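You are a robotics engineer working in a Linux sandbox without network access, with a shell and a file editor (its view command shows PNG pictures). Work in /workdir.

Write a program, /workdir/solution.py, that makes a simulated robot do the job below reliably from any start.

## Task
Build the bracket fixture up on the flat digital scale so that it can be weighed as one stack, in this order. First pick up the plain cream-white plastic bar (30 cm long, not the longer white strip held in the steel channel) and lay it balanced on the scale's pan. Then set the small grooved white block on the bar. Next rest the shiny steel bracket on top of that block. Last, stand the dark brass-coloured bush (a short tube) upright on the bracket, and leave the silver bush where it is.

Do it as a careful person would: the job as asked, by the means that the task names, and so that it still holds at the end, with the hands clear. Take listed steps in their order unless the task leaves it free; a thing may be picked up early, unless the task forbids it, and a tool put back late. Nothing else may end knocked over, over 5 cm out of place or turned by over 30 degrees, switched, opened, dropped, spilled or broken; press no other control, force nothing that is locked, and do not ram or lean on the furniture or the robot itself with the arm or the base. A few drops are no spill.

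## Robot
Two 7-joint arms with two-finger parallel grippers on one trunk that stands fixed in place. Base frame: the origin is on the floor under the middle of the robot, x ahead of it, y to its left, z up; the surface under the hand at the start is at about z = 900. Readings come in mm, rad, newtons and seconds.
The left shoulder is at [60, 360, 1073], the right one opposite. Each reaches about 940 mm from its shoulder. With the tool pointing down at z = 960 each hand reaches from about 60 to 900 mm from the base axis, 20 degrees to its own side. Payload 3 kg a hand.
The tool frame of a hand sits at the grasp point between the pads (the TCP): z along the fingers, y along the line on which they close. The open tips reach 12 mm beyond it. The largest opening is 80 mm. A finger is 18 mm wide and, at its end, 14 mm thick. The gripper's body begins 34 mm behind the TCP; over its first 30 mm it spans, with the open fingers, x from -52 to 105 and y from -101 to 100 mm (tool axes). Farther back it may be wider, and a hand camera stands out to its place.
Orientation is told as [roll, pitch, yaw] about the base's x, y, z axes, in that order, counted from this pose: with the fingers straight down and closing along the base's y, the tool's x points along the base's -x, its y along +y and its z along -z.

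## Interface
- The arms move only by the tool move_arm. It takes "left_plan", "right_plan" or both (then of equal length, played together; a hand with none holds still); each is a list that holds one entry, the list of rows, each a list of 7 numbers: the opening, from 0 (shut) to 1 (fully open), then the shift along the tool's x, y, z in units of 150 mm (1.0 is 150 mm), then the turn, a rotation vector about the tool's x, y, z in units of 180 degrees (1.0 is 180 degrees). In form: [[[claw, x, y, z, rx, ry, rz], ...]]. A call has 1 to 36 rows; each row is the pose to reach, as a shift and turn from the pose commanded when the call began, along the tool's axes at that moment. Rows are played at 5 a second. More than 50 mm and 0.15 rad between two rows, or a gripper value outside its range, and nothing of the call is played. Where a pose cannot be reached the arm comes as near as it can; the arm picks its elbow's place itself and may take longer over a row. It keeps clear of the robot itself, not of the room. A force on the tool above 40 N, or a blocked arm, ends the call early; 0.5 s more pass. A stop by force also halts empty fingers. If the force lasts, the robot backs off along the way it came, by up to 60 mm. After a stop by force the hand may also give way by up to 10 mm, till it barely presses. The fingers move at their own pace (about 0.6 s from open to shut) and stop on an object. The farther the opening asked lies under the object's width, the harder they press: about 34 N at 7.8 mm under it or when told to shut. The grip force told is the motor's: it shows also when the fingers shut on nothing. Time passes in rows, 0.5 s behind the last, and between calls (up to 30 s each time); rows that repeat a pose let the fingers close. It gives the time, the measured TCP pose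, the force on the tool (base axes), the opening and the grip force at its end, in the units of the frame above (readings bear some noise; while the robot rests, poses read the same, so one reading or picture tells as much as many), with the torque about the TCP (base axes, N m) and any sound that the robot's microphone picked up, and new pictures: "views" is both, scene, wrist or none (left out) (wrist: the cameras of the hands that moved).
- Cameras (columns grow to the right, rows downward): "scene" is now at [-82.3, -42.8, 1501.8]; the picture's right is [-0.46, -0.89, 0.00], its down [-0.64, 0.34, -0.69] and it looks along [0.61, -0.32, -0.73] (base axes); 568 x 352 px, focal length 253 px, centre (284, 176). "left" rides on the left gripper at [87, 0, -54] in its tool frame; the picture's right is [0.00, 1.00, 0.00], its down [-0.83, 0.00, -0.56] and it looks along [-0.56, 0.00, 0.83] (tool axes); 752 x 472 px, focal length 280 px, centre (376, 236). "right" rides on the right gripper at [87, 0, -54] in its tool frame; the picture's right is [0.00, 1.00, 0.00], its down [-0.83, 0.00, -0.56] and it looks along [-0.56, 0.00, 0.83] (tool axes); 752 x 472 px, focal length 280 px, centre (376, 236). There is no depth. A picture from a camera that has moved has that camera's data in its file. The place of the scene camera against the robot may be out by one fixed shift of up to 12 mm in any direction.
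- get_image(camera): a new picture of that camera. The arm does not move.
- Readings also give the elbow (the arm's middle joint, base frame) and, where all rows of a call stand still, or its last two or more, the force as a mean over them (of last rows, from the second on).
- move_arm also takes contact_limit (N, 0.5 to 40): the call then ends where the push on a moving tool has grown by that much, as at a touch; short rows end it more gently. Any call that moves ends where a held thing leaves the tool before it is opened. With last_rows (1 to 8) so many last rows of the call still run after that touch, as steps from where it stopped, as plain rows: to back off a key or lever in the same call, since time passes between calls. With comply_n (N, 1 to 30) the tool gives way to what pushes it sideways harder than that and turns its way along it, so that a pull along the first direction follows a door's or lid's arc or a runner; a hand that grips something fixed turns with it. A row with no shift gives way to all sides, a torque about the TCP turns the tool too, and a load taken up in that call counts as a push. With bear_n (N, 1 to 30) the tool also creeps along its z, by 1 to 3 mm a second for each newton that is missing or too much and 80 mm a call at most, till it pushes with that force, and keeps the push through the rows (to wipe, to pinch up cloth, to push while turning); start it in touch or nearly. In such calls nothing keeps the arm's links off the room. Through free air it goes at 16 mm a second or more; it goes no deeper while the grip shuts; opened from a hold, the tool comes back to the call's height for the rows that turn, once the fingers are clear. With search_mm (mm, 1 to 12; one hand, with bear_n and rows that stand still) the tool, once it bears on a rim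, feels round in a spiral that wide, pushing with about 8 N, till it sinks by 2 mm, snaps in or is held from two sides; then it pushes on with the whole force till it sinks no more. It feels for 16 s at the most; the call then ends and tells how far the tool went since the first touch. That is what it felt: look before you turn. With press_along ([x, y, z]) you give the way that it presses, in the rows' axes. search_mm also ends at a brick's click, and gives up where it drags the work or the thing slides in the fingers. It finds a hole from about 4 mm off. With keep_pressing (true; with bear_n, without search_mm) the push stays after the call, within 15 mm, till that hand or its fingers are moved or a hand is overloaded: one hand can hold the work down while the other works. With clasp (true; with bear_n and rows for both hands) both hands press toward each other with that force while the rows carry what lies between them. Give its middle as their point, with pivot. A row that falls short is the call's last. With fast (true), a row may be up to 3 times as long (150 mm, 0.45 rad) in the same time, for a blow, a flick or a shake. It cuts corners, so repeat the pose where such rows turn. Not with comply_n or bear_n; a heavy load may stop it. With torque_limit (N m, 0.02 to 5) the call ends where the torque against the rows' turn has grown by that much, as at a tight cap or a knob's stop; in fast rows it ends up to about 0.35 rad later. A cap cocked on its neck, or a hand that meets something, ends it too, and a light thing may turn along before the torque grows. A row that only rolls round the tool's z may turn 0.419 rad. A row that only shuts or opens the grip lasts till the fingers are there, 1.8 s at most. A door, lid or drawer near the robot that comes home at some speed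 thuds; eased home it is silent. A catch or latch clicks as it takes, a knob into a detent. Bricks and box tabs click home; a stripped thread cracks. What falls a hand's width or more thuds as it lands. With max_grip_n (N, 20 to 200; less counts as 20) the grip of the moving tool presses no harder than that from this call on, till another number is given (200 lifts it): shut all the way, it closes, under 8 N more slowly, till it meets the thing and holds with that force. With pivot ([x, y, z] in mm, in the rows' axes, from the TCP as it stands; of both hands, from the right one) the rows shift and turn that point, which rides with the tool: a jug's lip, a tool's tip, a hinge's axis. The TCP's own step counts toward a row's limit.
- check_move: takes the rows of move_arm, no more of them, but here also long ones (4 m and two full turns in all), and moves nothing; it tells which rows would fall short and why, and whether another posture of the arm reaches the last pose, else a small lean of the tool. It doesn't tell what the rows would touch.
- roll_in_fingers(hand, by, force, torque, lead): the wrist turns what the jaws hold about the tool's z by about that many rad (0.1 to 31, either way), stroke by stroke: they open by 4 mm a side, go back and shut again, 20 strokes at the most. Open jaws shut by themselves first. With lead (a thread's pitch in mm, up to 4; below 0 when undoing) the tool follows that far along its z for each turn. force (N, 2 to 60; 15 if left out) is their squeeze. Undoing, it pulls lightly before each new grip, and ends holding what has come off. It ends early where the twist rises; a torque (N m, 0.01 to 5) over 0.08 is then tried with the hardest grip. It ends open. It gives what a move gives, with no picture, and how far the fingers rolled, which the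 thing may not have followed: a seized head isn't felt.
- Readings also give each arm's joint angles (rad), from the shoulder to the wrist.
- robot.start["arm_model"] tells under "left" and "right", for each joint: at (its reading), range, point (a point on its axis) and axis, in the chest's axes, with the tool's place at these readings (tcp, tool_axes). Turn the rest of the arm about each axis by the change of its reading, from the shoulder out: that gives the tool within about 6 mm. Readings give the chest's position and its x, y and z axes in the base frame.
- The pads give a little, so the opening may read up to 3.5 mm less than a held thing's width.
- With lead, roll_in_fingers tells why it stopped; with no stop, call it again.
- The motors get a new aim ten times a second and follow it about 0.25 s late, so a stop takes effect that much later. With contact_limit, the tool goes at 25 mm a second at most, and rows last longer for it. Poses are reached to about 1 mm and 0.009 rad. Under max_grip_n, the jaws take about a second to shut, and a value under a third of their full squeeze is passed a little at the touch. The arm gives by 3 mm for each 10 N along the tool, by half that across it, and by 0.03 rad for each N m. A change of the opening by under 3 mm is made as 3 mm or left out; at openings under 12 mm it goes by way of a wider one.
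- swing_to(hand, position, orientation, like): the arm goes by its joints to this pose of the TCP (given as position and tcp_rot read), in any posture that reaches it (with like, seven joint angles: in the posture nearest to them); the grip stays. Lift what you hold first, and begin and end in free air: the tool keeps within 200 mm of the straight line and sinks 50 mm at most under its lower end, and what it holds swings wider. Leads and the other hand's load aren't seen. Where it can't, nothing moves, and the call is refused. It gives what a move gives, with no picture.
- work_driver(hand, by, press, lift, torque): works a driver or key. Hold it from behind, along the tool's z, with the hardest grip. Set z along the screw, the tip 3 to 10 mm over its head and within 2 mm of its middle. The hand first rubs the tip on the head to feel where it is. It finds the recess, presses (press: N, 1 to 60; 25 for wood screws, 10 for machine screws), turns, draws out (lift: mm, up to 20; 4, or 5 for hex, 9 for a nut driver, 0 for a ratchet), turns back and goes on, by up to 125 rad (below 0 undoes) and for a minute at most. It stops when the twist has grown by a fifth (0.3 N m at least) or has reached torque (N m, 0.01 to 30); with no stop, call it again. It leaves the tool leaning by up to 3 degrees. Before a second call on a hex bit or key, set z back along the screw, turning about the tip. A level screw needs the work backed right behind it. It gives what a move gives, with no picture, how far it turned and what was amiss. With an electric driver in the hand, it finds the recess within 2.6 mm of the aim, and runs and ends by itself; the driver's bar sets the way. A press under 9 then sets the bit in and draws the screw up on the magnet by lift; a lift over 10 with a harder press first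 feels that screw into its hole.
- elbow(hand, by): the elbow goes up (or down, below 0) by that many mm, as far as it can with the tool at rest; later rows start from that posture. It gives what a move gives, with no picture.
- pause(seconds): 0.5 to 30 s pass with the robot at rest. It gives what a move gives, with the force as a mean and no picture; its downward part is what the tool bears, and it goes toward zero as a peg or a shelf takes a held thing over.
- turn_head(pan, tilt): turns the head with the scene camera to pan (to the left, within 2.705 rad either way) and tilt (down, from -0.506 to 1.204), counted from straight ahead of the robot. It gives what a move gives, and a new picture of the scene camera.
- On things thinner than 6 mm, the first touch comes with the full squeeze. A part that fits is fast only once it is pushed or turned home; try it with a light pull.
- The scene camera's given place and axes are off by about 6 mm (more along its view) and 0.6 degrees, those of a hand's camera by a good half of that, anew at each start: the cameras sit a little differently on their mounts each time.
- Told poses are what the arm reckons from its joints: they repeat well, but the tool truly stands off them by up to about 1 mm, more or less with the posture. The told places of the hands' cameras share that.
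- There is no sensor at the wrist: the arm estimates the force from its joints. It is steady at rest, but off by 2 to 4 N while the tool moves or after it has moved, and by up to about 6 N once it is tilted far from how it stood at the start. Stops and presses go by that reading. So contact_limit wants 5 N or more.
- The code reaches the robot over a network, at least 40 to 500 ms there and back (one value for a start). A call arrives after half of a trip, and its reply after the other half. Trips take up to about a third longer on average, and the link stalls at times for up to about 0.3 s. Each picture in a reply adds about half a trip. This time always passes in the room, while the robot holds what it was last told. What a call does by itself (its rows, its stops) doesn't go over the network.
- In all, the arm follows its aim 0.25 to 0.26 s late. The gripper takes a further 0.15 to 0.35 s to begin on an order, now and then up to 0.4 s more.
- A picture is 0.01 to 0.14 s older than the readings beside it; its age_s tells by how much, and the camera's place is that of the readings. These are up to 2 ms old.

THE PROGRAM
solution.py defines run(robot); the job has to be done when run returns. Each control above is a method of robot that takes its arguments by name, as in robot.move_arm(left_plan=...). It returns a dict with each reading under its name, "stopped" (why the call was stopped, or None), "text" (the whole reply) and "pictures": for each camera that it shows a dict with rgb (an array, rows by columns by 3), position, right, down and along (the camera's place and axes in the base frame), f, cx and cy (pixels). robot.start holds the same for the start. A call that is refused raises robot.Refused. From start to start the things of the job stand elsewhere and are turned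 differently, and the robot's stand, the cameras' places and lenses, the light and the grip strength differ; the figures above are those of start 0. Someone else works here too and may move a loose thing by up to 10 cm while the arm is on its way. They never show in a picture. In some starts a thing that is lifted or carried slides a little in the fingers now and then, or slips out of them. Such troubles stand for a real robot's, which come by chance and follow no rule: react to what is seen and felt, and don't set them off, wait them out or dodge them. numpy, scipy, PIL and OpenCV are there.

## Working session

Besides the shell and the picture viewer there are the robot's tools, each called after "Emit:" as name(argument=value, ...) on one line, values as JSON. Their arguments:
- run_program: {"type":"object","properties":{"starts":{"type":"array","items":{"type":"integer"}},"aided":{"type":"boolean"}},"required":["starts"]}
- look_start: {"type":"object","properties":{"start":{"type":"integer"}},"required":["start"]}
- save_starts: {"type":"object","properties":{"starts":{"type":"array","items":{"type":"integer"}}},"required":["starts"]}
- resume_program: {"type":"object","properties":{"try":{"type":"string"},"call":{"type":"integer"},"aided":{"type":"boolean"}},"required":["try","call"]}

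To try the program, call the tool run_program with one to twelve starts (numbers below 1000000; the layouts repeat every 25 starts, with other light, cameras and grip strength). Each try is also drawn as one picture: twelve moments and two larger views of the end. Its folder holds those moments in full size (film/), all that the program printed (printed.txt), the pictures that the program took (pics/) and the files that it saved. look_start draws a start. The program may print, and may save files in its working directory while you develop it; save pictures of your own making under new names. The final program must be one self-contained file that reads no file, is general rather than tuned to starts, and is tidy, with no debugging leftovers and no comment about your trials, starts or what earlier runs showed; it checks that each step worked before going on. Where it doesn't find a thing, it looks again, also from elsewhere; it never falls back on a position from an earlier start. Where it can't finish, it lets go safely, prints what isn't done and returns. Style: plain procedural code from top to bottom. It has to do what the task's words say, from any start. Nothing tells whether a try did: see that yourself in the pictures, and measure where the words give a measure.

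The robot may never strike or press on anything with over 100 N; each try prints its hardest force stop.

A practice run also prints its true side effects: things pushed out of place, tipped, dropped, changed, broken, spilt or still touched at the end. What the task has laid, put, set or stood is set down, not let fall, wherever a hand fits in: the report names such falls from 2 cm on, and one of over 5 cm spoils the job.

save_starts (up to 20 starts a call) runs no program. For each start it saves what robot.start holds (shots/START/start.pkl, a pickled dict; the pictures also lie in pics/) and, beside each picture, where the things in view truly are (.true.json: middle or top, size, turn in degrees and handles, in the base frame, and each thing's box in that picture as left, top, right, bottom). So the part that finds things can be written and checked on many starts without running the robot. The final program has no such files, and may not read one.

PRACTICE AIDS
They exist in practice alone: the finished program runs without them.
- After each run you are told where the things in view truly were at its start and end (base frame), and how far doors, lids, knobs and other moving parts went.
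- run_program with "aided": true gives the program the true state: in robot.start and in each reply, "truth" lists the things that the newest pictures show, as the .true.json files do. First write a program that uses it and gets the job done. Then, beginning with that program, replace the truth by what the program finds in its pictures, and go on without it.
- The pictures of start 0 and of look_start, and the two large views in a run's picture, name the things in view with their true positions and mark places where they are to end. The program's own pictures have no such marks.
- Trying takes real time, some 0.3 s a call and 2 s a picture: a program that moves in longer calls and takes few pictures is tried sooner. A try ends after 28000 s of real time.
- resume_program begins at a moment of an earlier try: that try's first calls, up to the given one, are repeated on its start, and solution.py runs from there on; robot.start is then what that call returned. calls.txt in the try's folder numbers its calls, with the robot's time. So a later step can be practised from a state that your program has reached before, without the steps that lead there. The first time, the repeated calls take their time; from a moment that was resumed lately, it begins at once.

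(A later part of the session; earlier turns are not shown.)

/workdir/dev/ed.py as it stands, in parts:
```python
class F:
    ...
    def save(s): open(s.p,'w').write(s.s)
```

```bash
cd /workdir; python3 - <<'EOF'
import glob
from PIL import Image,ImageDraw
starts=[324,401,403,404,405,407,408,410,411,413,418,419]
sheet=Image.new('RGB',(4*380,3*300))
for k,s in enumerate(starts):
    f=sorted(glob.glob(f'runs/025_start{s}/pics/*.png'))[-1]
    im=Image.open(f).convert('RGB'); w,h=im.size
    c=im.crop((w//2-190,h//2-170,w//2+190,h//2+130))
    ImageDraw.Draw(c).text((4,4),str(s),fill=(255,255,0))
    sheet.paste(c,(k%4*380,k//4*300))
sheet.save('dev/ends025.png')
EOF
echo slips: $(cat runs/02[45]_start*/printed.txt | grep -c "left the tool") in $(grep -l "left the tool" runs/02[45]_start*/printed.txt | wc -l) tries
echo moved: $(grep -l "isn't where" runs/02[45]_start*/printed.txt | wc -l)
cat runs/02[45]_start*/printed.txt | sed 's/row [0-9]* ([a-z]* hand)//' | sort | uniq -c
cmp solution.py runs/025_start419/solution.py && cmp solution.py runs/024_start300/solution.py && echo same file
grep -n -E "open\(|pickle|truth|import " solution.py
```

```text
slips: 18 in 8 tries
moved: 4
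     24 The stack stands on the scale.
     18 Trying again: stopped in : the held thing left the tool; the commanded pose is now the measured one
      4 Trying again: the block isn't where it was
same file
6:import cv2
7:import numpy as np
8:from scipy import ndimage
9:from scipy.spatial.transform import Rotation
```

View /workdir/dev/ends025.png

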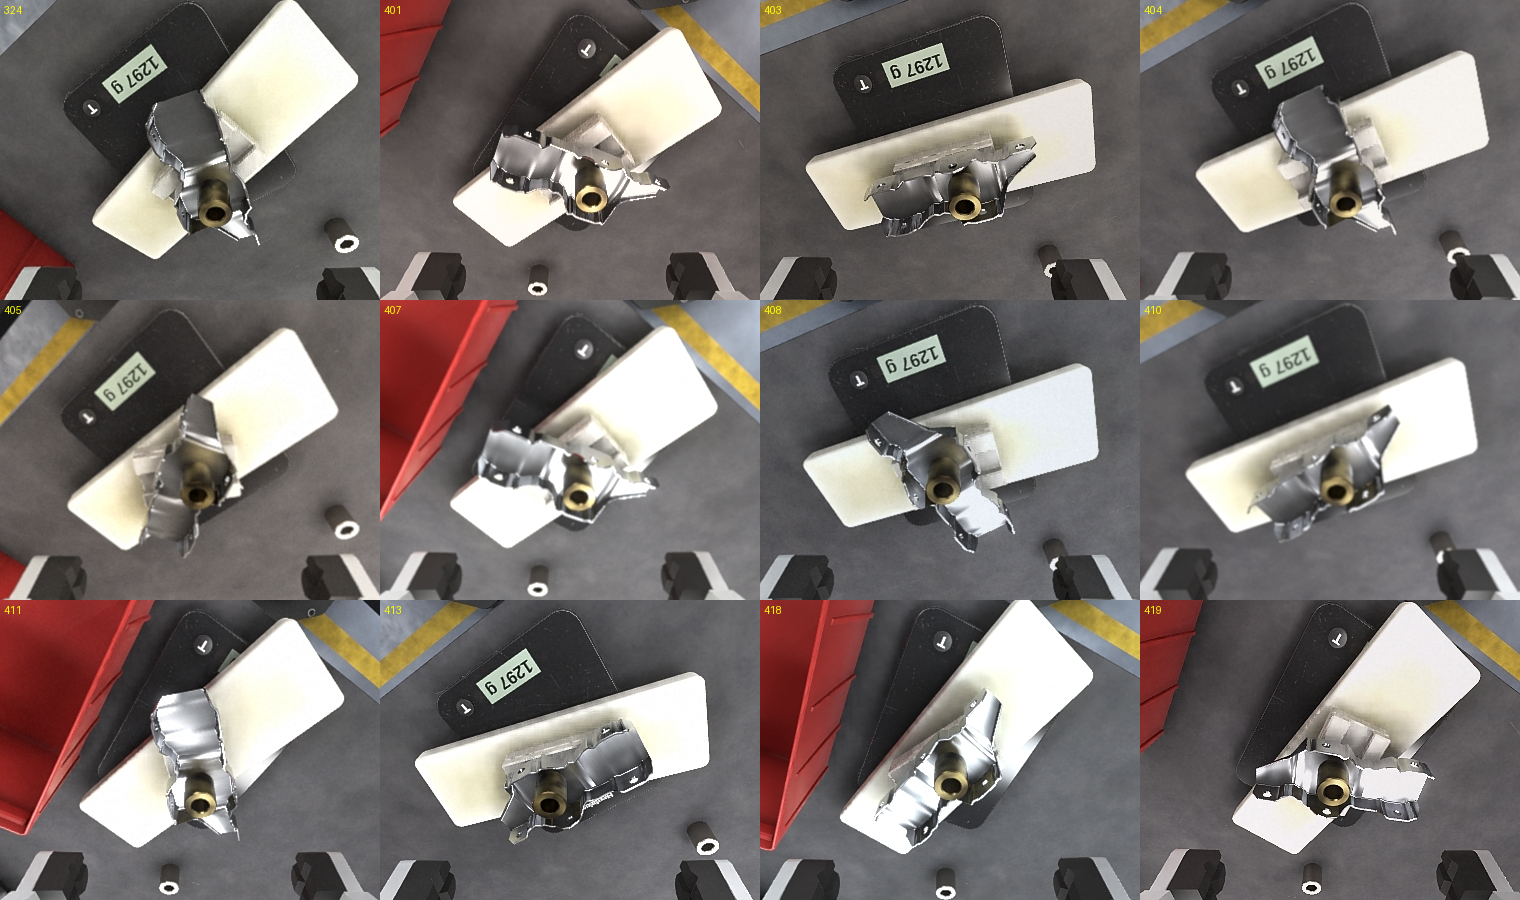

